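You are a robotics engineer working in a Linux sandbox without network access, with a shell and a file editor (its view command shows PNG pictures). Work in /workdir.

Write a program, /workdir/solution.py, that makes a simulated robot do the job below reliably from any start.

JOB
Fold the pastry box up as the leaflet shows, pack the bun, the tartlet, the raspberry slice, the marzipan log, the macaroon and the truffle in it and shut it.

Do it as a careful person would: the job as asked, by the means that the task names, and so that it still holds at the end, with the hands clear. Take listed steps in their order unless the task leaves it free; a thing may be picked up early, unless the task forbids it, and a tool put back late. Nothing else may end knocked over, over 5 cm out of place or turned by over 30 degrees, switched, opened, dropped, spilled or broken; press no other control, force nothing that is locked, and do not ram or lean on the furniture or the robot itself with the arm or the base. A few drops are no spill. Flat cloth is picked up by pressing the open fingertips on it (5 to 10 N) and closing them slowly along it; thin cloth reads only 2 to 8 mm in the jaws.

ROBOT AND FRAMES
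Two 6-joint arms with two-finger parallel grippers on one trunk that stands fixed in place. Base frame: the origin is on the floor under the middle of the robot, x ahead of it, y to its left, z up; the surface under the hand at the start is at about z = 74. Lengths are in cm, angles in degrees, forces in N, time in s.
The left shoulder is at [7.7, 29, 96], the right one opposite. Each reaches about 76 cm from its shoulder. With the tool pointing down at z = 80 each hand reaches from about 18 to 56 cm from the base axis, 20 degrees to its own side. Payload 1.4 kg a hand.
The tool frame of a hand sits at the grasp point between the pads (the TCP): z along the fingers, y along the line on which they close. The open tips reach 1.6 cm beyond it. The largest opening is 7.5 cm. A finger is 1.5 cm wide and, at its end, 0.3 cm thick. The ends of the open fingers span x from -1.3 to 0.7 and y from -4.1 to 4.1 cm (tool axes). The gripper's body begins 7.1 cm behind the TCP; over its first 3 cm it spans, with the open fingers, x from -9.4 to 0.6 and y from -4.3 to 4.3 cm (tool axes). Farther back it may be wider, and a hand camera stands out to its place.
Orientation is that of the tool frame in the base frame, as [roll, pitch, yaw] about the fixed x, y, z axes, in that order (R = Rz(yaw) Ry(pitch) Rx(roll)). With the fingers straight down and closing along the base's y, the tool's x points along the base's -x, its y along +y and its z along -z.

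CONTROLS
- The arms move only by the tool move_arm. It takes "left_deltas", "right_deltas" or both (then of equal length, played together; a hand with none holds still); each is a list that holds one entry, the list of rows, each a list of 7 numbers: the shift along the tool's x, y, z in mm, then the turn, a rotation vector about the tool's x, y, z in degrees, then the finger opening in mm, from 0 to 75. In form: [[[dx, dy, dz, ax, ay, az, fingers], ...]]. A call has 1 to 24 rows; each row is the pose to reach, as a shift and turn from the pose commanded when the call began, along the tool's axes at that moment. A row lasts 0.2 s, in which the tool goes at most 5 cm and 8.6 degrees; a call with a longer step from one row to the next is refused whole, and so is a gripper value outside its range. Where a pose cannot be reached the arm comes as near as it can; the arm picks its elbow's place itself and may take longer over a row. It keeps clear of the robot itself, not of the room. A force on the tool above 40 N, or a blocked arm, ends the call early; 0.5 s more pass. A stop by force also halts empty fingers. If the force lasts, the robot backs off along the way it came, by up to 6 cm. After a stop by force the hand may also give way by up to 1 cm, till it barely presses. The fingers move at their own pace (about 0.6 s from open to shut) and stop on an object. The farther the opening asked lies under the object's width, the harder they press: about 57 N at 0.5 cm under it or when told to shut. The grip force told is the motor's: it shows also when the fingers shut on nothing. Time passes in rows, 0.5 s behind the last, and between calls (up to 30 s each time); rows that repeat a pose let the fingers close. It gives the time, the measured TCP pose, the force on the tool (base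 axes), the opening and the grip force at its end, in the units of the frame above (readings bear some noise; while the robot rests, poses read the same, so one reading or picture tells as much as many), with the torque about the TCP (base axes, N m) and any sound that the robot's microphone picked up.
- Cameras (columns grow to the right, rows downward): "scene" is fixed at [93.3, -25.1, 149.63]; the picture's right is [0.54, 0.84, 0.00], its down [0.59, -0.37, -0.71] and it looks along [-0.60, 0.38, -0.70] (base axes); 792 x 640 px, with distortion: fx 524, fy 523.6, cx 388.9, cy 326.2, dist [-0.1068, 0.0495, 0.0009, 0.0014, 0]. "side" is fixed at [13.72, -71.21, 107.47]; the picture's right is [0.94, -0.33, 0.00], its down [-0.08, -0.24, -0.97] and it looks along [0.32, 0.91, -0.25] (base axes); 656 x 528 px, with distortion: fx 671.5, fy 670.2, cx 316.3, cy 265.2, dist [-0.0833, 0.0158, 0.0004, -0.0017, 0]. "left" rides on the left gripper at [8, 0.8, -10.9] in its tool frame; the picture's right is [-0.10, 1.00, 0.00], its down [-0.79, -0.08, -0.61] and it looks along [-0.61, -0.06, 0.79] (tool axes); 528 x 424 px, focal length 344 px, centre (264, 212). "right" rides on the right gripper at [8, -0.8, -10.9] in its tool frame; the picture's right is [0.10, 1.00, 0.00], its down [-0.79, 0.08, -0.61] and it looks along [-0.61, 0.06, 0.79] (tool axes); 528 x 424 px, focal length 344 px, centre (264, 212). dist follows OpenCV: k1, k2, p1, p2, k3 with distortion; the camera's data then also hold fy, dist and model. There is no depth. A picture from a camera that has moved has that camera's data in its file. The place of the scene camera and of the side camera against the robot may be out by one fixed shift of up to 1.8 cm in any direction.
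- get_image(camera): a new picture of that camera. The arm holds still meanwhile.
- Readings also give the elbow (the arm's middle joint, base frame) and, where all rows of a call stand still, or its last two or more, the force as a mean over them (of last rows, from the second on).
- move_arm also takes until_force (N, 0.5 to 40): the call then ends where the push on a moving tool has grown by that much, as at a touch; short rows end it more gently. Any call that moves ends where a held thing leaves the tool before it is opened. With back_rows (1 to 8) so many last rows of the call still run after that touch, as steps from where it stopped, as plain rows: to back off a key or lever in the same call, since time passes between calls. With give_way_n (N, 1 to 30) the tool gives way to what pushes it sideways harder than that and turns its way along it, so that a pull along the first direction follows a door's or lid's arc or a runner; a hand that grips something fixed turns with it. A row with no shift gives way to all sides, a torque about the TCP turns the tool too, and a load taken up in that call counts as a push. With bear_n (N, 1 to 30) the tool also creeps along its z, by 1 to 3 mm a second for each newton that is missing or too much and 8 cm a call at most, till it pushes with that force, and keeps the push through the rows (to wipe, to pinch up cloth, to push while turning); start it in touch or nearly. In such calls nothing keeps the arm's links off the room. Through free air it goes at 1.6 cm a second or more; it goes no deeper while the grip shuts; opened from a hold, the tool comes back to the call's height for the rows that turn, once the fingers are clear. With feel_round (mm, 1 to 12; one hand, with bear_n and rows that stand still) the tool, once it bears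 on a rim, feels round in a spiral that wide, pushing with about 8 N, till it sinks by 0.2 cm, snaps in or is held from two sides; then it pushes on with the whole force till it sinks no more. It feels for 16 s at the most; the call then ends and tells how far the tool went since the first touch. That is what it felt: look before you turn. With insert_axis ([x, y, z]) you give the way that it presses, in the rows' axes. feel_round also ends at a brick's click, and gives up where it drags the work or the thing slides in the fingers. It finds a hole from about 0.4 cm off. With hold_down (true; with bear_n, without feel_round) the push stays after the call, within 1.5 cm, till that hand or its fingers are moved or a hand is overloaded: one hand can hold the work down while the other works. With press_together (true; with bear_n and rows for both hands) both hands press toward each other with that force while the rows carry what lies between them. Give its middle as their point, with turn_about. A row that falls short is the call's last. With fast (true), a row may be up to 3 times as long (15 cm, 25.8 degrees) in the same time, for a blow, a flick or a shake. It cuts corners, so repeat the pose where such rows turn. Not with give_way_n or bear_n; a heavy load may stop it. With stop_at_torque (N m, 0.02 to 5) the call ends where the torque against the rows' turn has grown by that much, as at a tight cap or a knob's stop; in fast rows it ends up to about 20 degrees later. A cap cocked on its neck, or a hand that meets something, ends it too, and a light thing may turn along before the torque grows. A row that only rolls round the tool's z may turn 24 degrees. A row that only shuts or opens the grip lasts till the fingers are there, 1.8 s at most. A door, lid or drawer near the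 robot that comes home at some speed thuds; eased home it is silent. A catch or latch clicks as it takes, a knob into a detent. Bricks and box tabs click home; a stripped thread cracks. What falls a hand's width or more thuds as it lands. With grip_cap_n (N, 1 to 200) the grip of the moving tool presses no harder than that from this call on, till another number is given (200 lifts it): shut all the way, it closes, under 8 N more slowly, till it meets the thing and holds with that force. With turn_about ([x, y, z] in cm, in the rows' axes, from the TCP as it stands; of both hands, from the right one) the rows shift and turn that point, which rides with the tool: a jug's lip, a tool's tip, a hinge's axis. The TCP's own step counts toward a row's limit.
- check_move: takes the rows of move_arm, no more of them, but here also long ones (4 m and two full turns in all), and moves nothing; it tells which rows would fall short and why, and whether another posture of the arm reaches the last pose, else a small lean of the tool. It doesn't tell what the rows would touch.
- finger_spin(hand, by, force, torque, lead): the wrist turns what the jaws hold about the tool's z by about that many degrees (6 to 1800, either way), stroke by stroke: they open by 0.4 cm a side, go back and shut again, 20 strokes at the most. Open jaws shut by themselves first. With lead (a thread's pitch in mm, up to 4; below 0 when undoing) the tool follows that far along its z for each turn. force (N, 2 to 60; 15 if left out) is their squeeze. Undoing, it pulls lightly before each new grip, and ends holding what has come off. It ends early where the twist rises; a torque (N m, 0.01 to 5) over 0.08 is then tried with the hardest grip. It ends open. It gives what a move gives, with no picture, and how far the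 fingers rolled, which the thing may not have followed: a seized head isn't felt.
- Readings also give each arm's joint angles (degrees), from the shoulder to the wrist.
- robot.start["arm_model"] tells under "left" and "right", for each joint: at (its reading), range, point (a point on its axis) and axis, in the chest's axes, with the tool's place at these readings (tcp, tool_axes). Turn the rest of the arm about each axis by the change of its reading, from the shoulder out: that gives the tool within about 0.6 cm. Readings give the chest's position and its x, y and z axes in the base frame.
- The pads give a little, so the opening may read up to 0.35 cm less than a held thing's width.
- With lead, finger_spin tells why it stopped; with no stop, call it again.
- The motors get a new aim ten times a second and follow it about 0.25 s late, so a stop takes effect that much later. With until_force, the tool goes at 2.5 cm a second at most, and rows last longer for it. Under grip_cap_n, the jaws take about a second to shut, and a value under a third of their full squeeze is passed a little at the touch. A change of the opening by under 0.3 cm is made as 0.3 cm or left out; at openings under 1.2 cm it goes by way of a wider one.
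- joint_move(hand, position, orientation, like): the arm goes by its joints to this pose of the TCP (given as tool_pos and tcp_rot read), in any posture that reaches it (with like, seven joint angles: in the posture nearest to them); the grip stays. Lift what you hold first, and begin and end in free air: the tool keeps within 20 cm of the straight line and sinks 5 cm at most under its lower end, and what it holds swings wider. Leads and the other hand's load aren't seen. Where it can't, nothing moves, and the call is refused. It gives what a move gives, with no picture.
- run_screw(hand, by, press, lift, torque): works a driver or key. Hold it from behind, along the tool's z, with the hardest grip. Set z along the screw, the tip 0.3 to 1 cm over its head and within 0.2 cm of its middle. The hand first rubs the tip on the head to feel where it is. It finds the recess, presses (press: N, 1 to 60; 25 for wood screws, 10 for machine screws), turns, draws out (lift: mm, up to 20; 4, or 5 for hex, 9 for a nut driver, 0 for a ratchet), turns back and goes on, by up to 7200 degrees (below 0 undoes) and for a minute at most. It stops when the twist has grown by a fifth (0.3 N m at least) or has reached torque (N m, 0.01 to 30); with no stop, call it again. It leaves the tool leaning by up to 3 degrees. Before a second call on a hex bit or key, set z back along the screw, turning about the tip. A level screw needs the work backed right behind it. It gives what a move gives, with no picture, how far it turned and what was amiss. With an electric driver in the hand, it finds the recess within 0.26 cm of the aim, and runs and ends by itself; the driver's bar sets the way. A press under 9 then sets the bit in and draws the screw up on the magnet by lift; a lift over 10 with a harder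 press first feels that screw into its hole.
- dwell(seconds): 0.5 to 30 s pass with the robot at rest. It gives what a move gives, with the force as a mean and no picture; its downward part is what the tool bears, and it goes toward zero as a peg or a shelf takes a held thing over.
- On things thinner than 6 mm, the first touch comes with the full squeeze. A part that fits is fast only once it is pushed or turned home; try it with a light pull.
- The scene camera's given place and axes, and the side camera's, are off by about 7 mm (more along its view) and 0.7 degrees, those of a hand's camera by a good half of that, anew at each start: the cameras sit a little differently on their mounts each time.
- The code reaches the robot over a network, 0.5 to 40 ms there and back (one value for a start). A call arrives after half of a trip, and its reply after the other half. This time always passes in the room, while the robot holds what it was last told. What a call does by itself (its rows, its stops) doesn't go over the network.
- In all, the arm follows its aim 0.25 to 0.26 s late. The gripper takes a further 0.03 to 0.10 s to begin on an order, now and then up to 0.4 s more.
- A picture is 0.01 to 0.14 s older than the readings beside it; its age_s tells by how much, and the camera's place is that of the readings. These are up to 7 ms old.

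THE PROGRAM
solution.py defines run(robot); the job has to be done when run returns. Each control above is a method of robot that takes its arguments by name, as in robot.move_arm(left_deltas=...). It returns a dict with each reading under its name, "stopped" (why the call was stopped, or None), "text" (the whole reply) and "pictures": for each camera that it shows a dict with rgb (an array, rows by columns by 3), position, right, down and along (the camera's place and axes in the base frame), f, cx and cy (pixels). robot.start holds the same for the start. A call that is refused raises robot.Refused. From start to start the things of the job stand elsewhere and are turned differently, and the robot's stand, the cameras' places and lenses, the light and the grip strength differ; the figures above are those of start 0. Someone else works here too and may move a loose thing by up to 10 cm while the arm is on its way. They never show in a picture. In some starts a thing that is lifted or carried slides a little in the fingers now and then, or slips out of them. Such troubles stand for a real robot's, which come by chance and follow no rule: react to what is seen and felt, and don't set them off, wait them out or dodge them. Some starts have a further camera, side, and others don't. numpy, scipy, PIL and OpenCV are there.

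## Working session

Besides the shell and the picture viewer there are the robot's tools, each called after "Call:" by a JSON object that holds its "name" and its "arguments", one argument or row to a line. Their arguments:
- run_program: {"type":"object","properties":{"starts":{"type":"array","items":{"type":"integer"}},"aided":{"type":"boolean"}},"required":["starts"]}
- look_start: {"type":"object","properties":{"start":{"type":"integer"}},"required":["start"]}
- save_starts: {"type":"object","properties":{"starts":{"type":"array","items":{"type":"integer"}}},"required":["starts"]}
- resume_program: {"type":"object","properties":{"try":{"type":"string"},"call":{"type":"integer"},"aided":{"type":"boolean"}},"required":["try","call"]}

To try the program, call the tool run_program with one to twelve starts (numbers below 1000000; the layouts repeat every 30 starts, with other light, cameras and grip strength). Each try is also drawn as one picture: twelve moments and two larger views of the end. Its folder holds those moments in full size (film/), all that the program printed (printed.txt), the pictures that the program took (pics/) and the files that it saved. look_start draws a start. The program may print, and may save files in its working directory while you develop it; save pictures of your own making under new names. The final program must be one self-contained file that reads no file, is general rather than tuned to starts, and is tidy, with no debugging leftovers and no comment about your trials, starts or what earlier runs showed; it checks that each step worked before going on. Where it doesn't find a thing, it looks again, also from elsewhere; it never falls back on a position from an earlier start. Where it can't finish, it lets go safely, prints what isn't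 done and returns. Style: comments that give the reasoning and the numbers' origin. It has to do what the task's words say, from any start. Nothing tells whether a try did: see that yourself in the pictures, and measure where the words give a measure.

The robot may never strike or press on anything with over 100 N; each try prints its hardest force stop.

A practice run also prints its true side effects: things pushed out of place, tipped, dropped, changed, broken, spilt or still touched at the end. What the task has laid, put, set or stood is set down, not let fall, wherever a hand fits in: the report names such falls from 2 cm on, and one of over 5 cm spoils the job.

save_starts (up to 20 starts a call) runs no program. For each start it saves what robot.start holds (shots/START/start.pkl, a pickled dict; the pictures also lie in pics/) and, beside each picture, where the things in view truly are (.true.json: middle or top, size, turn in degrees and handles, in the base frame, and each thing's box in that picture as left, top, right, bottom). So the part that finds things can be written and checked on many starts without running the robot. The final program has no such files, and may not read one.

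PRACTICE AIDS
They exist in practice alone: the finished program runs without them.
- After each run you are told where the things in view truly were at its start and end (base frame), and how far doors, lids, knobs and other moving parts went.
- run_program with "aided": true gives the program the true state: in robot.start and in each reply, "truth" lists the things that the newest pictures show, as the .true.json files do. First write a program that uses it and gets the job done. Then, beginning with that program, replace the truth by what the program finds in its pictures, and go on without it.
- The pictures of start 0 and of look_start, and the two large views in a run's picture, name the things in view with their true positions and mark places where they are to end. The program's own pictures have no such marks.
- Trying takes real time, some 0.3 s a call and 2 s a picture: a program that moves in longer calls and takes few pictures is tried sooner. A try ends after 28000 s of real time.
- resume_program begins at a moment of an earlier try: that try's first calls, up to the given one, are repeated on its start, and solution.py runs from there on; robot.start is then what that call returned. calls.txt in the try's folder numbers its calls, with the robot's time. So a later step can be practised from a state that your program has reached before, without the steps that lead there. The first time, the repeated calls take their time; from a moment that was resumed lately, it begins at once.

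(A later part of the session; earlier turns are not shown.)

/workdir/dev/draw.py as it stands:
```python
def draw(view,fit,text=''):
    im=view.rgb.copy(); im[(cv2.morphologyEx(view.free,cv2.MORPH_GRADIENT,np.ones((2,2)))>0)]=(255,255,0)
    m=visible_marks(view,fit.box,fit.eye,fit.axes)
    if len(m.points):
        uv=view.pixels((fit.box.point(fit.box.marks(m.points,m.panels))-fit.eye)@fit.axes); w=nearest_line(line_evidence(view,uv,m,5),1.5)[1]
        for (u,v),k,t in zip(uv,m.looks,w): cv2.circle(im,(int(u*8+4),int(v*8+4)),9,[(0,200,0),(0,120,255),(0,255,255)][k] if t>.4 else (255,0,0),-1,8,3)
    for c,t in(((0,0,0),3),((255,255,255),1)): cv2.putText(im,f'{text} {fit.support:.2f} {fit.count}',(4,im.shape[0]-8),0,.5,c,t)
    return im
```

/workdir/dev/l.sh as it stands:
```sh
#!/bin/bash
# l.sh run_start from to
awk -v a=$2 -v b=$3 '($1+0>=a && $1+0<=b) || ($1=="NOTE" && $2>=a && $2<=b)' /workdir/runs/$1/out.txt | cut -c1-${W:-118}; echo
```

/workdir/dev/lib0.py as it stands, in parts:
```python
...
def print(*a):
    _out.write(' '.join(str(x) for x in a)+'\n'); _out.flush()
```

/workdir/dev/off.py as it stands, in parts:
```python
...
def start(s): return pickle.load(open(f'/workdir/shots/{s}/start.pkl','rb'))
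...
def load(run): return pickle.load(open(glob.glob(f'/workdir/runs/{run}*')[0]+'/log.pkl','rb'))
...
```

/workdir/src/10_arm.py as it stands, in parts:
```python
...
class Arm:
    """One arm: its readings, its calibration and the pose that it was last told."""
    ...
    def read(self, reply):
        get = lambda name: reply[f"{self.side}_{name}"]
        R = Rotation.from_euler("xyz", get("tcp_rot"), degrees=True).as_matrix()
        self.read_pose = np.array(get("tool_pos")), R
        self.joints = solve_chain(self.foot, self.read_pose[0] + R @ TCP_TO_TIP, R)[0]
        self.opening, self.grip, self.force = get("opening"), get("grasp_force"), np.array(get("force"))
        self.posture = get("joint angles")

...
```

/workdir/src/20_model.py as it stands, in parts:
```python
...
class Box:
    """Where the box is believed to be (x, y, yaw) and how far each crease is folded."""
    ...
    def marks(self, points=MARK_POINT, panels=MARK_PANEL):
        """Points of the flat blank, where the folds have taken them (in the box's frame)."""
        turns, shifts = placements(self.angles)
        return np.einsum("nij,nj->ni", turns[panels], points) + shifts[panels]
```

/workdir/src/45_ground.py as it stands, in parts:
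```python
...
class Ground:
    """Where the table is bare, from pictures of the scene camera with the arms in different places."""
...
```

View /workdir/runs/099_start2027/film.png

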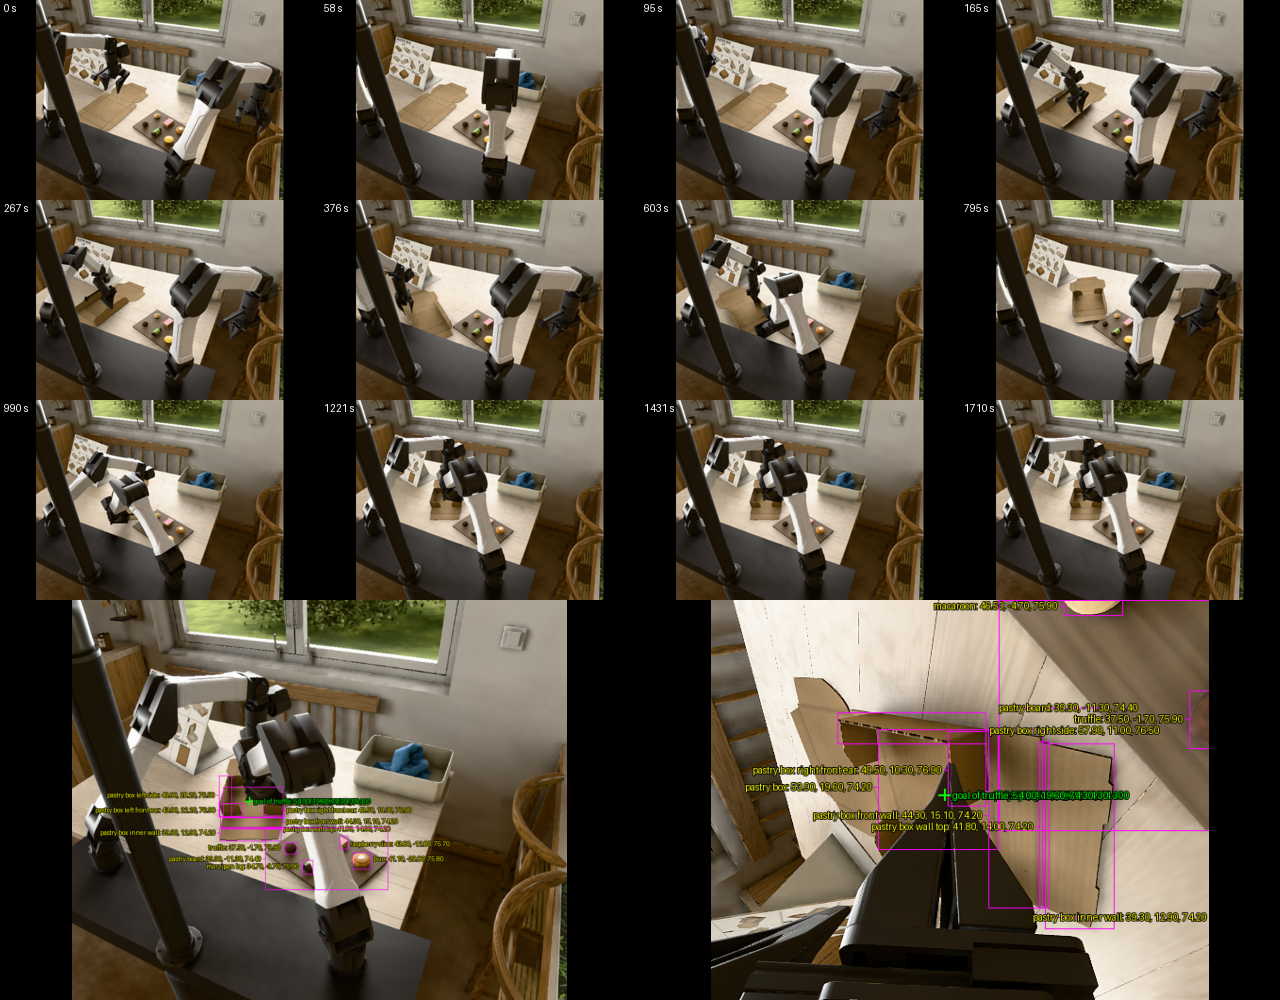

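```bash
cd /workdir; cat src/45_ground.py src/50_plan.py; cat dev/t58.py
```

```text
# ---------------------------------------------------------------------------------- the free table

class Ground:
    """Where the table is bare, from pictures of the scene camera with the arms in different places."""
    CELL = 0.5
    XS, YS = np.arange(5, 90, CELL), np.arange(-45, 80, CELL)

    def __init__(self, views, box):
        cells = grid(self.XS, self.YS, [TABLE]).reshape(len(self.XS), len(self.YS), 3)
        under = ray_hits(1e4 * UP, (cells.reshape(-1, 3) - box.origin) @ box.R, *placements(box.angles))
        off_blank = self.distance(np.isfinite(under.min(0)).reshape(cells.shape[:2]))
        seen, bare, shaded, dark = np.any([self.classify(view, cells, off_blank) for view in views], 0)
        blank = off_blank < 1.3
        # The near edge runs across the robot's front, and the blank lies on the table.
        firm = self.shape(bare | blank & seen, cv2.MORPH_OPEN, 1.5)[:, (self.YS > 0) & (self.YS < 55)]
        firsts = [self.XS[column.argmax()] for column in firm.T if column.any()]
        self.edge = min(np.percentile(firsts, 20), box.point(box.marks())[:, 0].min() + 5)

        # A hidden cell is taken to be like the nearest one seen.  Slivers of table colour are no room,
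        # and specks such as knots in the wood are no obstacles.
        nearest = tuple(distance_transform_edt(~seen, return_distances=False, return_indices=True))
        free = self.shape((bare | shaded)[nearest] | blank, cv2.MORPH_OPEN, 1.5)
        labels = cv2.connectedComponents(np.uint8(free), connectivity=4)[1]
        free = self.shape(labels == labels.flat[off_blank.argmin()], cv2.MORPH_CLOSE, 1)
        # The board is the one broad dark patch.  A hand may pass over it, but not over what else there is.
        # The box may overhang the near edge, where all but the board is the floor or the robot itself.
        board = (dark & ~bare)[nearest] & ~free & (self.XS > self.edge + 2)[:, None]
        by_board = self.distance(self.shape(self.shape(board, cv2.MORPH_CLOSE, 3), cv2.MORPH_OPEN, 6)) < 5
        free |= (self.XS < self.edge + 14)[:, None] & ~by_board
        self.room = [self.distance(~clear) - self.distance(clear) for clear in (free, free | by_board)]

    def distance(self, mask):
        return distance_transform_edt(~mask) * self.CELL

    def shape(self, mask, how, radius):
        disc = cv2.getStructuringElement(cv2.MORPH_ELLIPSE, (int(2 * radius / self.CELL) + 1,) * 2)
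        return cv2.morphologyEx(np.uint8(mask), how, disc) > 0

    def classify(self, view, cells, off_blank):
        """The cells seen, those bare, those in deep shade and those of dark wood.  The table's colour drifts
        with the glare, so it is learnt round the blank and followed outward."""
        uv = view.project(cells)
        seen = sample(view.free, uv) > 0.9
        colour = np.stack([sample(view.tan, uv), sample(cv2.blur(view.light, (3, 3)), uv)], -1)
        expected = np.median(colour[seen & (off_blank > 1.3) & (off_blank < 4)], 0)
        spread = lambda a: cv2.GaussianBlur(a, (0, 0), 7 / self.CELL).reshape(a.shape)
        for reach in (4, 7, 10, 14, 18, 24, 30, 40):
            tan, light = np.moveaxis(colour - expected, -1, 0)
            # The leaflet is 0.15 bluer than the table; shade makes the table a little redder as well as darker.
            bare = seen & (abs(tan + 0.15 * light) < 0.055) & (light > -0.4) & (light < 0.2)
            trusted = np.float32(bare & (off_blank > 1.3) & (off_blank < reach))[..., None]
            expected = (spread(colour * trusted) + 1e-3 * expected) / (spread(trusted) + 1e-3)
        # Close by the leaflet the shade is up to three times as red as that.
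        shaded = seen & (tan > 0) & (tan + 0.5 * light < 0.055) & (light > -0.4)
        return seen, bare, shaded, seen & (tan > 0.08) & (light < -0.45)

    def room_for(self, places, points):
        """How near, at each place of the box, these points of its frame come to an obstacle (below 0
        inside one).  The pastries on their board are 3 cm high, and the leaflet leans back."""
        room = np.full(len(places), np.inf)
        c, s = cos(places[:, 2]), sin(places[:, 2])
        for x, y, z in points:
            i = np.clip((places[:, 0] + c * x - s * y - self.XS[0]) / self.CELL + 0.5, 0, len(self.XS) - 1).astype(int)
            k = np.clip((places[:, 1] + s * x + c * y - self.YS[0]) / self.CELL + 0.5, 0, len(self.YS) - 1).astype(int)
            room = np.minimum(room, self.room[int(z > 3.3)][i, k] + 0.2 * max(z, 0))
        return room


# -------------------------------------------------------------------------- a place for each step

# No one place of the box suits every fold, and the table has little room to spare.  So each step
# names its needs: for a hand, the poses (in the box's frame) of each way in which it could be done.
Need = namedtuple("Need", "arm ways")
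COMFORT = np.array([6.0, 1.5, 2.0])     # to spare: degrees in the joints, cm to obstacles, cm to the table's edge
HOME = np.array([37, 22, 0])            # the place that suits most steps; staying near it saves moves


def margins(arm, step, places):
    turns = rotations(UP, places[:, 2])
    return arm.margin(np.c_[places[:, :2], np.full(len(places), TABLE)] + turns @ step.tip, turns @ step.R)


def hand_points(arm, step):
    """The hand's outermost points: fingertips, finger roots and plates, camera."""
    half = step.opening / 2
    points = [(x, sign * (half + y), z)
              for x, y, z in ((0, 0.3, 0), (0, 1.4, -3.5), (0, 2.8, -8), (-9.4, 2.8, -7)) for sign in (1, -1)]
    return step.tip + np.array(points + [arm.camera_place + 2.5 * X]) @ step.R.T


def box_comfort(ground, box, places):
    room = ground.room_for(places, box.marks()[MARK_KIND == CUT][::4])
    return room / COMFORT[1], (places[:, 0] - 7 - ground.edge) / COMFORT[2]


def comfort(ground, box, places, needs):
    """How well each place suits the needs (1 is well, 0 is barely), and the best way for each need."""
    total, chosen = np.minimum(np.minimum(*box_comfort(ground, box, places)), 1.8), []
    for arm, ways in needs:
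        scores = []
        for steps in ways.values():
            score = np.where(total > -1.5, 3.0, -2)
            for step in steps:
                live = np.flatnonzero(score > -1.5)
                parts = [score[live], margins(arm, step, places[live]) / COMFORT[0],
                         ground.room_for(places[live], hand_points(arm, step)) / COMFORT[1] + 0.5]
                if step.force is not None and step.force[2] < -5:     # a press needs the table under it
                    pressed = places[live, 0] + (rotations(UP, places[live, 2]) @ step.at)[:, 0]
                    parts.append((pressed - ground.edge) / COMFORT[2])
                score[live] = np.min(parts, 0)
            scores.append(score)
        # Ways are listed best first; a later one has to be clearly easier.
        preferred = np.argmax(np.minimum(scores, 1) - 0.02 * np.arange(len(ways))[:, None], 0)
        total = np.minimum(total, np.max(scores, 0))
        chosen.append([list(ways)[k] for k in preferred])
    return total, chosen


def plan_slide(ground, box, arm, grips, needs):
    """The place that suits the needs best, and the grip and the path that take the box there."""
    axes = [np.arange(box.place[k] - (box.place[k] - low) // 1, high) for k, low, high in ((0, 22, 56), (1, 0, 46))]
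    axes.append(box.place[2] + np.arange(-129, 130, 3))
    places = grid(*axes)
    index = np.arange(len(places)).reshape([len(axis) for axis in axes])
    start = np.abs(places - box.place).sum(1).argmin()
    room, support = box_comfort(ground, box, places)
    toll = 1 + 10 * np.clip(1.5 - room, 0, 10) ** 2 + 4 * np.clip(-2 - support, 0, 10) ** 2
    a, b = (np.concatenate([np.moveaxis(index, k, 0)[part].ravel() for k in range(3)])
            for part in (slice(-1), slice(1, None)))

    routes = []
    for step in grips:
        dear = toll + 10 * np.clip(4 - margins(arm, step, places), 0, 30) ** 2
        graph = coo_matrix(((dear[a] + dear[b]) / 2, (a, b)), shape=(len(places),) * 2)
        routes.append((*dijkstra(graph, directed=False, indices=start, return_predecessors=True), dear))
    costs = np.array([cost + dear[start] for cost, _, dear in routes])
    goals = np.flatnonzero((room > -0.5) & (support > -0.5) & (costs.min(0) < costs.min() + 6000))
    if not len(goals):
        return -np.inf, None, None
    worth = comfort(ground, box, places[goals], needs)[0]
    cost, from_home = costs.min(0)[goals], np.linalg.norm((places[goals] - HOME) / [40, 40, 100], axis=1)
    best = np.argmax(np.minimum(worth, 1.1) - 0.1 * np.log1p(cost / 30) - cost / 1000 - from_home)
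    choice = costs[:, goals[best]].argmin()
    path = [goals[best]]
    while path[-1] != start:
        path.append(routes[choice][1][path[-1]])
    # A running mean takes the stairs out of the grid's path.
    path = places[path[::-1]]
    padded = np.pad(path, ((2, 4), (0, 0)), "edge")
    return worth[best], choice, np.mean([padded[k:k + len(path) + 2] for k in range(5)], 0)


exec(open('/workdir/dev/off.py').read())
import zlib
run=sys.argv[1]; M=pickle.load(open(f'/workdir/runs/{run}/marks.pkl','rb')); d=pickle.loads(M['bearings'][1])
g=Ground.__new__(Ground); g.__dict__.update(pickle.loads(zlib.decompress(d['extra']['ground']))); box=Box(*d['box'])
print('edge',g.edge,box.place)
ims=[]
for n,c,v,tb,arm in views(run):
    if n>M['bearings'][0]: break
    if c=='scene':
        v.eye,v.axes=d['extra']['mount']; cells=grid(g.XS,g.YS,[TABLE]).reshape(len(g.XS),len(g.YS),3)
        uv=v.project(cells); im=sample(v.rgb,uv); im=(im*(0.5+0.5*sample(v.free,uv))[...,None]).astype(np.uint8)
        im=cv2.resize(im,None,fx=3,fy=3)
        for r,col in zip(g.room,((255,0,0),(0,0,255))):
            cs,_=cv2.findContours(np.uint8(cv2.resize(np.float32(r),None,fx=3,fy=3)>0),cv2.RETR_LIST,cv2.CHAIN_APPROX_NONE); cv2.drawContours(im,cs,-1,col,1)
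        ims.append(im[::-1,::-1]); raw=v.rgb
tile(ims+[raw],2,1)
```

```bash
cd /workdir; python dev/t58.py 099_start2027; ls -t /tmp/*.png | head -3; grep -n "def tile" -A8 dev/off.py; bash dev/l.sh 099_start2027 383 420 | cut -c1-230
```

```text
edge 27.3168830554329 [ 41.68  26.12 -98.55]
/tmp/m.png
/tmp/a.png
/tmp/m2.png
12:def tile(ims,cols,f=1.,name='/tmp/m.png'):
13-    H=max(i.shape[0] for i in ims); W=max(i.shape[1] for i in ims); ims=[np.pad(i,((0,H-i.shape[0]),(0,W-i.shape[1]),(0,0))) for i in ims]
14-    ims=[cv2.resize(i,None,fx=f,fy=f,interpolation=cv2.INTER_AREA) for i in ims]; ims+=[ims[0]*0]*(-len(ims)%cols)
15-    cv2.imwrite(name,np.vstack([np.hstack(ims[i:i+cols]) for i in range(0,len(ims),cols)])[...,::-1])
16-exec(open('/workdir/dev/draw.py').read())
17-def load(run): return pickle.load(open(glob.glob(f'/workdir/runs/{run}*')[0]+'/log.pkl','rb'))
18-def tbox(T):
19-    t=T['pastry box']; b=Box((*t['centre'][:2],t['yaw']))
20-    for n in NAMES[1:]: b.angles[n]=T.get('pastry box '+n,{}).get('now',0.)
383 l -36.8,-16.0,21.73 z0,-0 o0.00 g41 f0,3,1
384 r 32.4,-21.9,13.57 z16,23 o0.00 g36 f-0,-5,0
385 r 2.2,-16.1,7.84 z1,45 o0.00 g36 f2,-1,1
387 r 2.0,-16.3,2.36 z0,45 o0.00 g36 f3,-3,3
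388 r 2.1,-16.4,1.94 z1,45 o0.00 g36 f0,1,-0
389 r 2.3,-17.2,-0.46 z1,43 o0.00 g36 f1,-5,19 F=-0
390 l 9.1,-12.6,7.72 z0,-0 o3.41 g0 f-10,-9,-0
392 l 9.2,-12.7,6.61 z0,-0 o3.41 g0 f-6,-3,1
393 l 9.4,-12.6,6.54 z0,-0 o3.41 g0 f9,8,0
394 l 9.5,-12.5,3.01 z1,0 o0.22 g54 f0,0,2 rS=90 rFE=-3
395 l 4.6,-8.5,3.01 z1,0 o0.22 g54 f5,4,2 rFE=80
396 l 6.9,-3.7,3.09 z0,0 o0.22 g55 f9,7,0 rFE=150
397 l 6.9,-3.7,3.05 z0,0 o0.22 g54 f2,0,1
398 l 4.3,-8.0,7.65 z-0,-0 o2.51 g0 f-3,-2,-1 rS=82 rFE=89
399 r 2.2,-16.3,7.00 z1,45 o0.00 g36 f0,-0,-2
   NOTE 400 right hand out of reach, approached as far as the arm can: row 1 (row 1: the arm would meet the other arm;
400 r 2.2,-16.3,8.23 z1,45 o0.00 g36 f1,-1,-2
401 l -10.1,-1.1,16.84 z13,1 o0.00 g40 f-0,-2,-1
403 l 4.3,-9.2,17.12 z-4,13 o0.00 g40 f2,1,1
404 l 4.3,-9.2,17.10 z-4,13 o0.00 g40 f-2,-1,-1
406 r 2.4,-16.2,11.00 z1,45 o0.00 g35 f-0,-1,-4
407 r 2.2,-16.2,10.93 z1,45 o0.00 g36 f-1,1,0
   NOTE 408 right hand out of reach, approached as far as the arm can: row 5 (row 5: the arm would meet the other arm;
408 r 12.0,-15.3,11.39 z7,39 o0.00 g36 f1,-4,-0
409 r 12.1,-15.3,11.40 z7,39 o0.00 g36 f1,-0,-0
410 r 12.1,-15.3,11.39 z7,39 o0.00 g36 f1,1,-0
   NOTE 411 right hand out of reach, approached as far as the arm can: row 2 (row 2: the arm would meet the other arm;
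411 r 12.1,-15.3,11.39 z7,39 o0.00 g36 f-0,-1,-0
412 l 4.5,-9.4,17.10 z-4,13 o0.00 g41 f1,0,0
   NOTE 414 left hand out of reach, approached as far as the arm can: row 2 (row 2: the arm would meet the other arm; 
414 l 4.5,-9.4,17.10 z-4,13 o0.00 g40 f1,1,-0
416 r 12.1,-15.3,11.39 z7,39 o0.00 g35 f-0,-0,0
   NOTE 417 right hand out of reach, approached as far as the arm can: row 2 (row 2: the arm would meet the other arm;
417 r 12.1,-15.3,11.39 z7,39 o0.00 g36 f-0,-0,-0
418 r 12.1,-15.3,11.39 z7,39 o0.00 g36 f0,0,0
   NOTE 419 right hand out of reach, approached as far as the arm can: row 2 (row 2: the arm would meet the other arm;
419 r 12.1,-15.3,11.39 z7,39 o0.00 g36 f0,-0,-0
420 l 4.5,-9.4,17.08 z-4,13 o0.00 g40 f1,2,0
```

```bash
cd /workdir; cat src/10_arm.py
```

```text
# ---------------------------------------------------------------------------------------- the arms

# Link sizes are those of the robot's arm model.  The arm is a turret, three parallel pitch joints
# and a two-joint wrist; the fingertips lie 4.4 cm off the last joint's axis.
UPPER_ARM, FOREARM, WRIST_DROP = 26.4, np.array([24.5, 0, 6.0]), 7.4
WRIST_TO_TIP = np.array([4.4, 0, 18.23])
TCP_TO_TIP = np.array([0, 0, 1.6])
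STRETCH = 51.3                                         # shoulder to pitch joint, just short of straight
RANGE = np.array([[-140, -88, -88, -178, -88, -118], [140, 118, 85, -4, 88, 118.0]])
PLATFORM = 15, 93                                      # its front edge (x) and its top (z)
STIFFNESS = np.array([80, 80, 80, 10, 10, 10.0])       # N m/rad: joint lag against the force read

# The left hand's camera in the tool frame (from the tips); the right one is its mirror image.
CAMERA_PLACE = np.array([8.01, 0.79, -12.54])
CAMERA_AXES = np.array([[-.0975, .9952, 0], [-.7869, -.077, -.6122], [-.6093, -.0598, .7907]]).T

# What the calibration seeks, and how large each part is apt to be: six joint offsets, a shift of
# the arm's foot, and a shift and a turn of the camera on its mount.
CALIBRATION_SPREAD = np.array([.5, .7, .7, 3, 2, 4, 1.5, 1.5, .8, .4, .4, .4, .4, .4, .4])

# A pose to reach with an opening in cm, and the force that the hand is to exert there, acting at a point.
Step = namedtuple("Step", "tip R opening force at", defaults=(None, None))


def chain(foot, q):
    """Tip pose, joint axes and points on them, for the joint angles q (arrays of them, too)."""
    turret, *pitches, sway, spin = np.moveaxis(q, -1, 0)
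    R = rotations(UP, turret)
    p = foot + R @ (2 * X)
    axes, points = [UP], [foot]
    for angle, link in zip(pitches, (UPPER_ARM * UP, FOREARM, -WRIST_DROP * UP)):
        axes.append(R[..., 1])
        points.append(p)
        R = R @ rotations(Y, angle)
        p = p + R @ link
    axes.append(R[..., 0])
    R = R @ rotations(X, sway)
    axes.append(R[..., 2])
    R = R @ rotations(UP, spin) @ DOWN
    return p + R @ WRIST_TO_TIP, R, axes, points + [p, p]


def solve_chain(foot, tip, R):
    """Joint angles for tip poses (arrays of them, too) and the stretch that they ask of the arm."""
    w = tip - R @ WRIST_TO_TIP - foot
    turret = np.degrees(np.arctan2(w[..., 1], w[..., 0]))
    M = rotations(UP, -turret) @ R @ DOWN
    pitch = np.degrees(np.arctan2(M[..., 0, 2], M[..., 2, 2]))
    sway = np.degrees(np.arcsin(np.clip(-M[..., 1, 2], -1, 1)))
    spin = np.degrees(np.arctan2(M[..., 1, 0], M[..., 1, 1]))
    out = np.hypot(w[..., 0], w[..., 1]) - 2 + WRIST_DROP * sin(pitch)
    up = w[..., 2] + WRIST_DROP * cos(pitch)
    stretch, fore = np.hypot(out, up), np.linalg.norm(FOREARM)
    bend = np.arccos(np.clip((stretch ** 2 - UPPER_ARM ** 2 - fore ** 2) / (2 * UPPER_ARM * fore), -1, 1))
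    shoulder = np.degrees(np.arctan2(out, up) - np.arctan2(fore * np.sin(bend), UPPER_ARM + fore * np.cos(bend)))
    elbow = np.degrees(bend - np.arctan2(FOREARM[0], FOREARM[2]))
    return np.stack([turret, shoulder, elbow, pitch - shoulder - elbow, sway, spin], -1), stretch


class Arm:
    """One arm: its readings, its calibration and the pose that it was last told."""

    def __init__(self, side, start):
        self.side = side
        sign = 1 if side == "left" else -1
        self.foot = np.array([6, 30 * sign, 95.99])
        self.camera_place = CAMERA_PLACE * [1, sign, 1]
        self.camera_axes = CAMERA_AXES * np.outer([1, sign, 1], [sign, 1, 1])
        self.calibration = np.zeros(15)
        self.read(start)
        self.aim, self.sure = self.read_pose, True        # the last command, and whether it is known exactly
        self.aim_opening = min(self.opening, 7.5)

    def read(self, reply):
        get = lambda name: reply[f"{self.side}_{name}"]
        R = Rotation.from_euler("xyz", get("tcp_rot"), degrees=True).as_matrix()
        self.read_pose = np.array(get("tool_pos")), R
        self.joints = solve_chain(self.foot, self.read_pose[0] + R @ TCP_TO_TIP, R)[0]
        self.opening, self.grip, self.force = get("opening"), get("grasp_force"), np.array(get("force"))
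        self.posture = get("joint angles")

    def pose(self, joints=None, calibration=None):
        c = self.calibration if calibration is None else calibration
        return chain(self.foot + c[6:9], (self.joints if joints is None else joints) + c[:6])[:2]

    def camera(self, joints=None, calibration=None):
        c = self.calibration if calibration is None else calibration
        tip, R = self.pose(joints, c)
        return tip + R @ (self.camera_place + c[9:12]), R @ turn(c[12:], 1) @ self.camera_axes

    def parts(self):
        """Corners of convex bodies that cover the arm: two fingers (wedges), the hand, the links."""
        tip, R, _, joints = chain(self.foot + self.calibration[6:9], self.joints + self.calibration[:6])
        finger = np.array([(.7, 0, 0), (-.6, 0, 0), (.7, .3, 0), (-.6, .3, 0), (.7, 0, -8.6), (.7, 2.8, -8.6),
                           (.7, 2.8, -6.9), (-9.4, 0, -6.9), (-9.4, 2.8, -6.9)]) + self.opening / 2 * Y
        hand = [finger, finger * [1, -1, 1], grid((-9.4, 1), (-5, 5), (-18, -8.6)), grid((0, 10), (-3, 3), (-16, -10))]
        link = grid(*[(-3.5, 3.5)] * 3)
        links = [np.r_[a + link, b + link] for a, b in zip(joints[1:4], joints[2:5])]
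        return [tip + part @ R.T for part in hand] + links

    def joints_for(self, tip, R):
        q, stretch = solve_chain(self.foot + self.calibration[6:9], tip, R)
        return q - self.calibration[:6], stretch

    def margin(self, tip, R):
        """How far poses lie within the arm's range, in degrees (1 cm of stretch or of room counts as 4)."""
        q, stretch = self.joints_for(tip, R)
        low, high = self.limits()
        return np.minimum(4 * np.minimum(STRETCH - stretch, self.room(q)), np.minimum(q - low, high - q).min(-1))

    def room(self, q):
        """The room that the controller, going by the readings, has left between the hand and the platform
        under the shoulders.  The balls are those that match the answers of check_move."""
        tip, R, _, joints = chain(self.foot, q)
        balls = [(joints[3], 7), (joints[4], 7), (tip + R @ self.camera_place, 5)]
        balls += [(tip + R @ [-4.4, y, -10], 6) for y in (4, -4)]
        to_platform = lambda p: np.hypot(np.maximum(p[..., 0] - PLATFORM[0], 0), np.maximum(p[..., 2] - PLATFORM[1], 0))
        to_turret = lambda p: np.linalg.norm((p - self.foot)[..., :2], axis=-1) - 5
        return np.min([np.minimum(to_platform(p), to_turret(p)) - radius for p, radius in balls], 0)

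    def limits(self):
        """The stops hold for the true angles, and the controller minds them in the read ones."""
        return RANGE[0] - np.minimum(self.calibration[:6], 0), RANGE[1] - np.maximum(self.calibration[:6], 0)

    def strain(self, step):
        """How far a step's force puts the command from the hand.  At about 1 the arm counts as blocked."""
        (p, R), (p0, R0) = self.command(step), self.command(step._replace(force=None))
        return max(np.linalg.norm(p - p0) / 15, np.linalg.norm(turn_vector(R @ R0.T)) / 28)

    def nearest_joints(self, tip, R, shifts=(0,)):
        """Joint angles within range for a pose, if need be leaning otherwise or shifted outward.  High up, a hand
        that leans inward has to come more upright, and so has one that leans outward near the platform."""
        if self.margin(tip, R) < 1:
            out, changes = unit((tip - self.foot) * [1, 1, 0]), grid(shifts, range(-30, 46, 2))
            tips, turns = tip + changes[:, :1] * out, rotations(np.cross(out, UP), changes[:, 1]) @ R
            best = (np.minimum(self.margin(tips, turns), 2) - abs(changes) @ [0.15, 0.05]).argmax()
            tip, R = tips[best], turns[best]
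        low, high = self.limits()
        return np.clip(self.joints_for(tip, R)[0], low + 1, high - 1)

    def command(self, step):
        """The TCP pose to ask for.  The joints are springs, so a force is had by aiming each joint
        beyond its place by the torque that the force needs there."""
        if step.force is None or not step.force.any():
            return self.tcp_pose(self.nearest_joints(step.tip, step.R))
        q = self.joints_for(step.tip, step.R)[0]
        _, _, axes, points = chain(self.foot + self.calibration[6:9], q + self.calibration[:6])
        at = step.tip if step.at is None else step.at
        torque = np.cross(axes, at - np.array(points)) @ step.force / 100
        return self.tcp_pose(q + np.degrees(torque / STIFFNESS))

    def tcp_pose(self, q):
        tip, R = chain(self.foot, np.clip(q, RANGE[0] + 0.5, RANGE[1] - 0.5))[:2]
        return tip - R @ TCP_TO_TIP, R

    def rows(self, commands, pace):
        """Commands (place, axes, opening) cut into rows; a pace of 1 is just under the limit of 5 cm and
        8.6 degrees a row.  Bringing the rows within the joints' range may make them longer again."""
        def cut(commands, pace):
            p0, R0 = self.aim
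            for p, R, opening in commands:
                change = turn_vector(R0.T @ R)
                count = int(max(np.linalg.norm(p - p0) / 4.7, np.linalg.norm(change) / 8.2) / pace) + 1
                yield from ((p0 + (p - p0) * share, R0 @ turn(change, share), opening)
                            for share in np.arange(1, count + 1) / count)
                p0, R0 = p, R

        in_range = lambda p, R: self.tcp_pose(solve_chain(self.foot, p + R @ TCP_TO_TIP, R)[0])
        return list(cut([(*in_range(p, R), opening) for p, R, opening in cut(commands, pace)], 1.03))

    def deltas(self, rows):
        p0, R0 = self.aim
        return [np.r_[10 * R0.T @ (p - p0), turn_vector(R0.T @ R), np.clip(10 * opening, 0, 75)].tolist()
                for p, R, opening in rows]


class Body:
    """Both arms, and the calls that move them."""

    def __init__(self, robot):
        self.robot = robot
        self.left, self.right = Arm("left", robot.start), Arm("right", robot.start)
        self.heard = ""

    def take(self, reply):
        self.left.read(reply)
        self.right.read(reply)
        self.heard += reply["text"]
        return reply

    def stopped(self, moving, before):
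        """A stop sets both arms' commands to where the hands were at that moment."""
        for arm in (self.left, self.right):
            arm.aim, arm.sure = arm.read_pose if arm is moving else before[arm], False

    def move(self, arm, steps, pace=0.7, carrying=False, along=(), **options):
        """Runs one arm through the steps, and the other one through a few `along` with it.  A stop or a
        pose out of reach is Trouble.  The robot also stops when card merely slides between the fingers;
        that counts only while `carrying`."""
        other = self.right if arm is self.left else self.left
        plans = {a: a.rows([(*a.command(step), step.opening) for step in todo], pace)
                 for a, todo in ((arm, steps), (other, along)) if todo}
        kept = plans[other][-1][:2] if along else other.aim
        for _ in range(8):
            while plans[arm]:
                count, before = min(len(plans[arm]), 24), {a: a.read_pose for a in (arm, other)}
                parts = {a: (rows + rows[-1:] * count)[:count] for a, rows in plans.items()}
                deltas = {a.side + "_deltas": [a.deltas(rows)] for a, rows in parts.items()}
                try:
                    reply = self.take(self.robot.move_arm(**deltas, **options))
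                except self.robot.Refused as refusal:
                    raise Trouble(refusal)
                for a, rows in parts.items():
                    a.aim, a.aim_opening = rows[-1][:2], rows[-1][2]
                if reply["stopped"]:
                    break
                if "out of reach" in reply["text"]:
                    arm.aim, arm.sure = arm.read_pose, False
                    raise Trouble(f"the {arm.side} hand fell short of a pose")
                plans = {arm: plans[arm][24:]}
            else:
                return
            self.stopped(arm, before)
            slipped = re.search(r"in row (\d+).*left the tool", reply["stopped"])
            if carrying or not slipped:
                break
            again = other.rows([(*kept, other.aim_opening)], 1)
            rest = plans[arm][int(slipped[1]) - 1:]
            plans = {arm: arm.rows(rest + rest[-1:] * (len(again) - len(rest)), 1), other: again}
        raise Trouble(reply["stopped"])

    def anchor(self, arm):
        """Moves are counted from the last command, which a stop leaves known to half a centimetre only.
        A joint move names its pose outright, and so makes it exact again.  Only in free air."""
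        place, R = arm.aim
        pose = dict(position=place.tolist(), orientation=Rotation.from_matrix(R).as_euler("xyz", degrees=True).tolist())
        try:
            reply = self.take(self.robot.joint_move(hand=arm.side, like=arm.posture, **pose))
            arm.sure = not reply["stopped"]
        except self.robot.Refused:
            arm.aim = arm.read_pose

    def settle(self, arm, step):
        """Friction leaves the wrist joints up to 2 degrees short.  Aiming as far beyond brings them
        home, and the same friction then keeps them there."""
        goal = arm.joints_for(step.tip, step.R)[0]
        if np.linalg.norm(arm.pose()[0] - step.tip) > 0.25 or abs(goal - arm.joints).max() > 1:
            beyond = Step(*arm.pose(goal + np.clip(goal - arm.joints, -3, 3)), step.opening)
            self.move(arm, [beyond] * 3 + [step])

    def wait(self, seconds):
        before = {arm: arm.read_pose for arm in (self.left, self.right)}
        reply = self.take(self.robot.dwell(seconds=seconds))
        if reply["stopped"]:
            self.stopped(None, before)
            raise Trouble(reply["stopped"])

    def travel(self, arm, goal, height, **options):
        """To a pose by way of a safe height over the table.  The wrist joints go straight to their
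        new angles, so that the last one unwinds the way that it can."""
        over = lambda tip, R: arm.nearest_joints(np.r_[tip[:2], max(tip[2], TABLE + height)], R, range(0, 12, 2))
        q0, q1 = over(*arm.pose()), over(goal.tip, goal.R)
        count = int(max(np.abs(q1 - q0).max() / 5.5, np.linalg.norm(goal.tip - arm.pose()[0]) / 3.5)) + 1
        steps = [Step(*arm.pose(q0), arm.aim_opening)]
        if not arm.sure:
            self.move(arm, steps)
            self.anchor(arm)
        steps += [Step(*arm.pose(over(*arm.pose(q))), goal.opening) for q in np.linspace(q0, q1, count + 1)[1:]]
        self.move(arm, steps + [goal], pace=1, **options)
```

View /tmp/m.png

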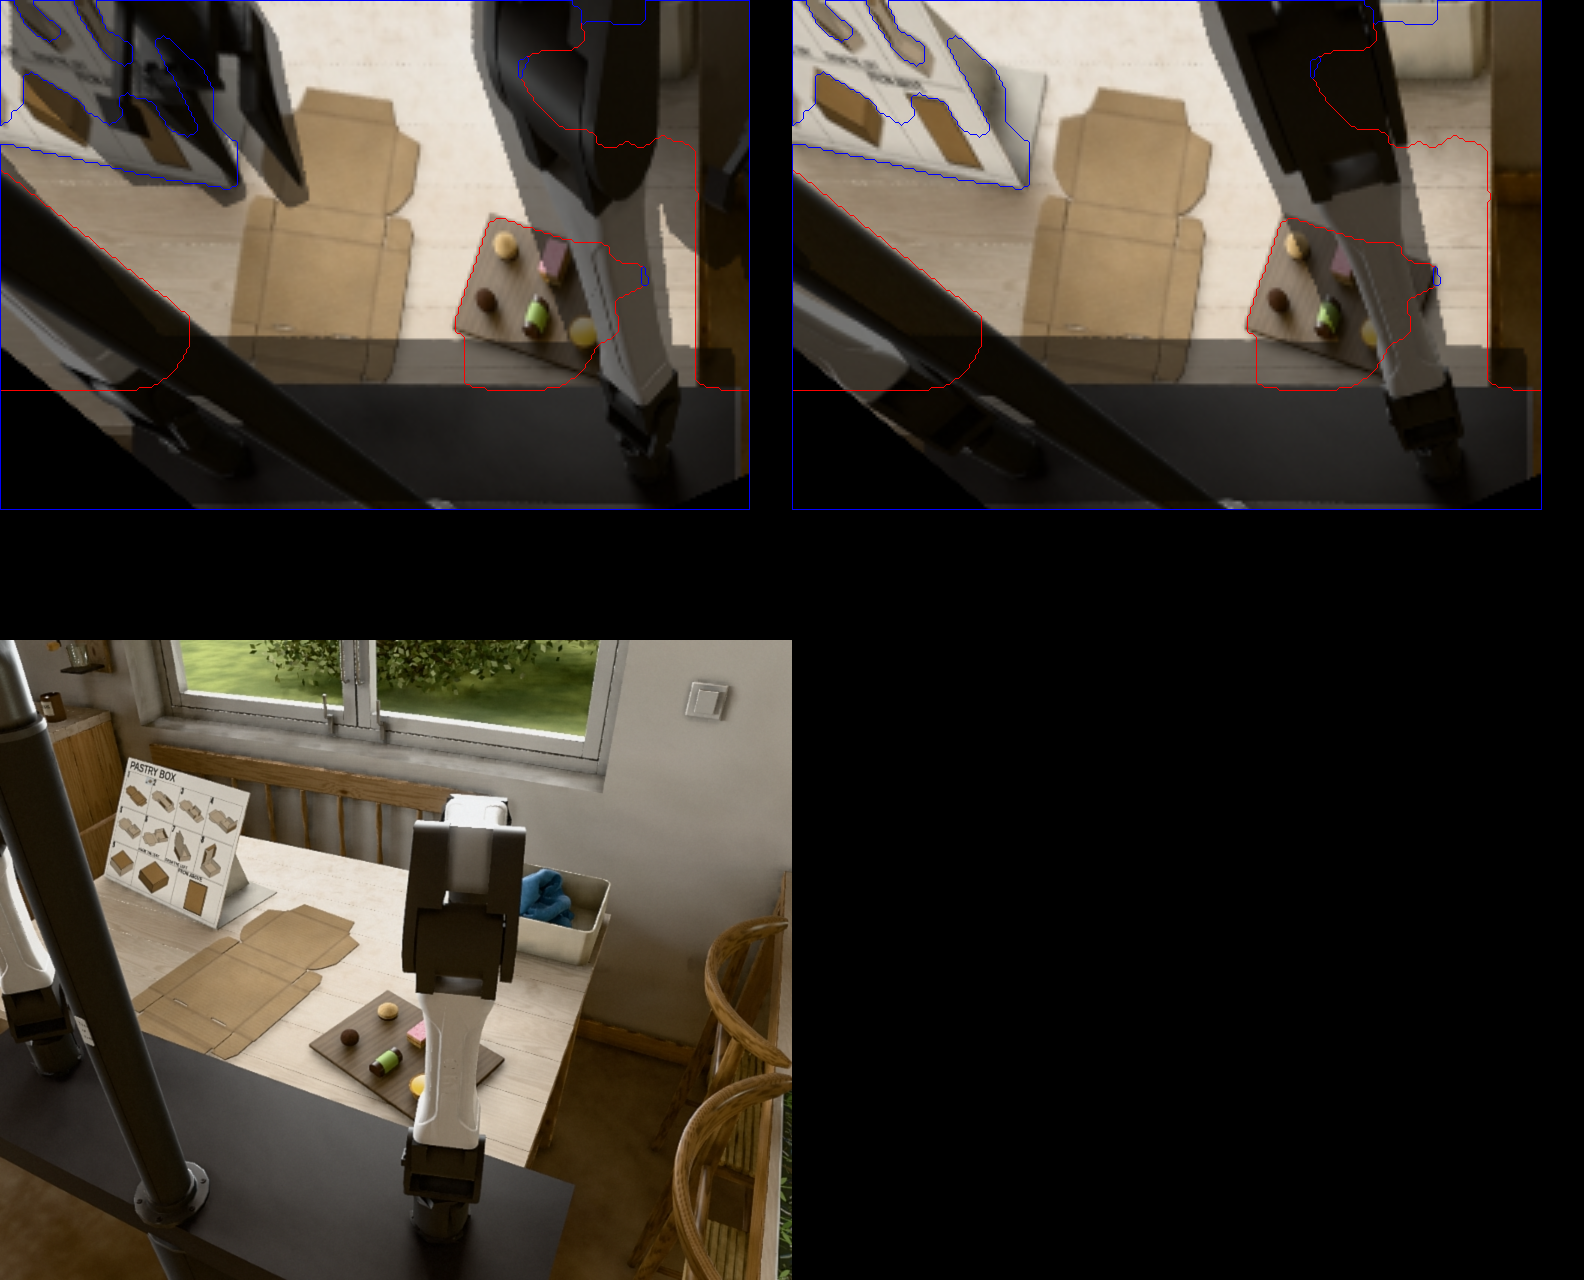

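```bash
cd /workdir; cat > dev/t62.py <<'E'
exec(open('/workdir/dev/off.py').read())
import zlib
run=sys.argv[1]; M=pickle.load(open(f'/workdir/runs/{run}/marks.pkl','rb')); d=pickle.loads(M[sys.argv[2]][1])
print(d.keys(), d['extra'].keys())
g=Ground.__new__(Ground); g.__dict__.update(pickle.loads(zlib.decompress(d['extra']['ground']))); box=Box(*d['box'])
L=load(run); st=pickle.load(open(glob.glob('/workdir/shots/*/start.pkl')[0],'rb'))
left,right=Arm('left',st),Arm('right',st)
print({k:v for k,v in d.items() if k not in('extra',)})
E
python dev/t62.py 099_start2027 sides; sed -n 1,12p dev/off.py; grep -h ">> bearings" runs/*/out.txt | awk '{print $NF}' | sort -n | tr '\n' ' ' | cut -c1-1500; for r in runs/*; do s=${r##*start}; if [ $((s%30)) = 17 ]; then echo $r $(grep -h ">> bearings\|>> plan\|slide H" $r/out.txt 2>/dev/null | head -8 | tr '\n' ' '); fi; done
```

```text
dict_keys(['T', 'offset', 'arms', 'box', 'extra']) dict_keys(['mount', 'ground', 'pastries'])
{'T': {'pastry box': {'name': 'pastry box', 'centre': [41.3, 28.1, 74.2], 'size': [18.3, 16.3, 0.3], 'yaw': -100.0, 'tilt': 0, 'foot_top_z': [74.0, 74.3]}, 'bun': {'name': 'bun', 'centre': [41.1, -20.9, 75.8], 'size': [5.0, 5.0, 2.0], 'yaw': 162.0, 'tilt': 0, 'foot_top_z': [74.8, 76.8]}, 'pastry box inside': {'name': 'pastry box inside', 'top': [41.5, 28.1, 74.3], 'size': [15.6, 12.6], 'yaw': -100.0}, 'tartlet': {'name': 'tartlet', 'centre': [32.0, -17.9, 75.6], 'size': [5.0, 5.0, 1.6], 'yaw': 162.0, 'tilt': 0, 'foot_top_z': [74.8, 76.4]}, 'raspberry slice': {'name': 'raspberry slice', 'centre': [43.7, -12.8, 75.7], 'size': [5.4, 3.2, 1.8], 'yaw': 162.0, 'tilt': 0, 'foot_top_z': [74.8, 76.6]}, 'marzipan log': {'name': 'marzipan log', 'centre': [34.6, -9.8, 75.9], 'size': [5.4, 2.6, 2.2], 'yaw': 162.0, 'tilt':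 0, 'foot_top_z': [74.8, 77.0]}, 'macaroon': {'name': 'macaroon', 'centre': [46.4, -4.8, 75.9], 'size': [3.8, 3.8, 2.2], 'yaw': 162.0, 'tilt': 0, 'foot_top_z': [74.8, 77.0]}, 'truffle': {'name': 'truffle', 'centre': [37.3, -1.7, 75.9], 'size': [3.3, 3.3, 2.2], 'yaw': 162.0, 'tilt': 0, 'foot_top_z': [74.8, 77.0]}, 'pastry box right side': {'name': 'pastry box right side', 'centre': [39.6, 18.8, 76.5], 'moves': 'turns', 'axis': [-0.98, 0.17, 0.0], 'pivot': [39.7, 19.1, 74.2], 'now': 81.1, 'shut_open': [90.0, 0.0]}, 'pastry box right front ear': {'name': 'pastry box right front ear', 'centre': [29.1, 20.6, 76.5], 'handles': [[26.8, 21.0, 76.1]], 'moves': 'turns', 'axis': [0.03, 0.15, -0.99], 'pivot': [31.9, 20.1, 76.6], 'now': -1.0, 'shut_open': [90.0, 0.0]}, 'pastry box front wall': {'name': 'pastry box front wall', 'centre': [30.9, 30.0, 74.2], 'moves': 'turns', 'axis': [0.17, 0.98, 0.0], 'pivot': [33.3, 29.6, 74.1], 'now': 0.1, 'shut_open': [90.0, 0.0]}, 'pastry box right back ear': {'name': 'pastry box right back ear', 'centre': [50.0, 16.9, 76.5], 'handles': [[52.0, 16.6, 76.1]], 'moves': 'turns', 'axis': [-0.03, -0.15, 0.99], 'pivot': [47.3, 17.4, 76.6], 'now': -0.9, 'shut_open': [90.0, 0.0]}, 'pastry box wall top': {'name': 'pastry box wall top', 'centre': [28.2, 30.5, 74.2], 'moves': 'turns', 'axis': [0.17, 0.98, 0.0], 'pivot': [28.5, 30.4, 74.2], 'now': -0.0, 'shut_open': [90.0, 0.0]}, 'pastry box inner wall': {'name': 'pastry box inner wall', 'centre': [25.5, 30.9, 74.2], 'handles': [[24.0, 31.2, 74.2]], 'moves': 'turns', 'axis': [0.17, 0.98, 0.0], 'pivot': [27.9, 30.5, 74.2], 'now': -0.0, 'shut_open': [90.0, 0.0]}, 'pastry box back wall': {'name': 'pastry box back wall', 'centre': [51.7, 26.3, 74.2], 'moves': 'turns', 'axis': [-0.17, -0.98, 0.0], 'pivot': [49.3,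 26.7, 74.2], 'now': -0.0, 'shut_open': [90.0, 0.0]}, 'pastry box left side': {'name': 'pastry box left side', 'centre': [42.9, 37.5, 76.5], 'moves': 'turns', 'axis': [0.98, -0.17, 0.0], 'pivot': [42.9, 37.2, 74.2], 'now': 81.9, 'shut_open': [90.0, 0.0]}, 'pastry box left front ear': {'name': 'pastry box left front ear', 'centre': [32.4, 39.4, 76.5], 'handles': [[30.1, 39.7, 75.6]], 'moves': 'turns', 'axis': [0.02, 0.14, 0.99], 'pivot': [35.2, 38.9, 76.6], 'now': -1.0, 'shut_open': [90.0, 0.0]}, 'pastry box left back ear': {'name': 'pastry box left back ear', 'centre': [53.3, 35.7, 76.5], 'handles': [[55.3, 35.2, 75.6]], 'moves': 'turns', 'axis': [-0.02, -0.14, -0.99], 'pivot': [50.6, 36.1, 76.6], 'now': -0.9, 'shut_open': [90.0, 0.0]}, 'pastry box right lid wing': {'name': 'pastry box right lid wing', 'centre': [60.5, 14.8, 74.2], 'handles': [[61.3, 13.3, 74.2]], 'moves': 'turns', 'axis': [-0.99, 0.16, 0.0], 'pivot': [60.5, 16.7, 74.1], 'now': 0.4, 'shut_open': [90.0, 0.0]}, 'pastry board': {'name': 'pastry board', 'centre': [39.2, -11.3, 74.4], 'size': [20.0, 27.0, 0.8], 'yaw': 162.0, 'tilt': 0, 'foot_top_z': [74.0, 74.8]}, 'pastry box left lid wing': {'name': 'pastry box left lid wing', 'centre': [63.4, 35.0, 74.2], 'handles': [[64.7, 36.2, 74.2]], 'moves': 'turns', 'axis': [0.99, -0.14, 0.0], 'pivot': [62.8, 33.2, 74.2], 'now': 0.1, 'shut_open': [90.0, 0.0]}}, 'offset': array([ 0.88, -0.48,  0.45]), 'arms': [{'calibration': array([ 0.01, -0.37,  0.56, -3.65,  0.38, -2.69, -0.46, -0.81,  0.07,  0.12,  0.08, -0.23, -0.01, -0.4 ,  0.01]), 'aim': (array([43.4 , 23.46, 92.74]), array([[ 0.03, -1.  , -0.06],
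       [-0.97, -0.05,  0.25],
       [-0.25,  0.05, -0.97]])), 'aim_opening': 0, 'sure': True}, {'calibration': array([0., 0., 0., 0., 0., 0., 0., 0., 0., 0., 0., 0., 0., 0., 0.]), 'aim': (array([ 24.3 , -45.47,  97.6 ]), array([[-0.77,  0.64,  0.  ],
       [ 0.64,  0.77, -0.  ],
       [-0.  , -0.  , -1.  ]])), 'aim_opening': 0, 'sure': False}], 'box': (array([  42.27,   27.73, -100.17]), {'base': 0.0, 'front wall': 0.0, 'wall top': 0.0, 'inner wall': 0.0, 'back wall': 0.0, 'lid': 0.0, 'lid flap': 0.0, 'right side': np.float64(81.82156493727027), 'right front ear': 0.0, 'right back ear': 0.0, 'right lid wing': 0.0, 'left side': np.float64(83.03869743674323), 'left front ear': 0.0, 'left back ear': 0.0, 'left lid wing': 0.0})}
# offline: real modules + helpers
import sys,glob,json,pickle,time,os
exec(''.join(open(f).read() for f in sorted(glob.glob('/workdir/src/*.py'))))
np.set_printoptions(precision=2, suppress=True, linewidth=170)
if os.path.exists('/tmp/m.png'): os.remove('/tmp/m.png')
def start(s): return pickle.load(open(f'/workdir/shots/{s}/start.pkl','rb'))
def truths(s):
    T={}
    for f in glob.glob(f'/workdir/shots/{s}/pics/*.true.json'):
        for t in json.load(open(f))['things']: T[t['name']]=t
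    return T
def tile(ims,cols,f=1.,name='/tmp/m.png'):
11.0 11.0 11.0 12.0 12.5 12.5 12.5 12.5 12.5 12.5 12.5 12.5 13.0 13.0 13.0 13.0 13.0 13.0 13.5 13.5 13.5 13.5 13.5 13.5 13.5 13.5 14.0 14.0 17.0 17.0 17.0 17.0 17.0 17.0 17.0 17.5 17.5 17.5 17.5 17.5 17.8 18.0 18.0 18.0 18.0 18.0 18.0 18.5 18.5 18.5 18.5 18.5 18.5 18.5 18.5 18.5 18.5 18.5 18.8 19.0 19.0 19.0 19.0 19.0 19.0 19.0 19.0 19.5 19.5 22.0 22.328744105756307 22.5 22.5 22.5 22.5 22.5 23.0 23.0 23.0 23.0 23.0 23.0 23.5 24.0 24.0 27.30975815314446 27.3168830554329 28.5 28.5 28.5 29.0 29.0 29.0 29.0 
runs/082_start77 >> bearings [ 41.61 27.82 -98.47] [0.81 1.22 0.53] edge 19.0 >> plan 1.09 >> 60 slide H-9,4f1 [ 31. 20. -68.] 32 >> plan 1.13 >> 147 slide H9,0f-1 [39. 27. 25.] 53 >> plan 1.20 >> 176 slide H-9,0f-1 [37. 26. -1.] 15 >> plan 1.36
runs/095_start77
runs/098_start2027 >> bearings [ 41.66 26.12 -98.49] [ 0.86 -0.48 0.51] edge 27.30975815314446
runs/099_start2027 >> bearings [ 41.68 26.12 -98.55] [ 0.88 -0.48 0.45] edge 27.3168830554329 >> plan -2.00 >> 143 slide H9,0f-1 [ 34. 21. -37.] 47 >> plan -1.42 >> 157 slide H-9,0f1 [ 38. 22. -28.] 12 >> plan -2.00 >> plan -2.00 >> plan -0.33
```

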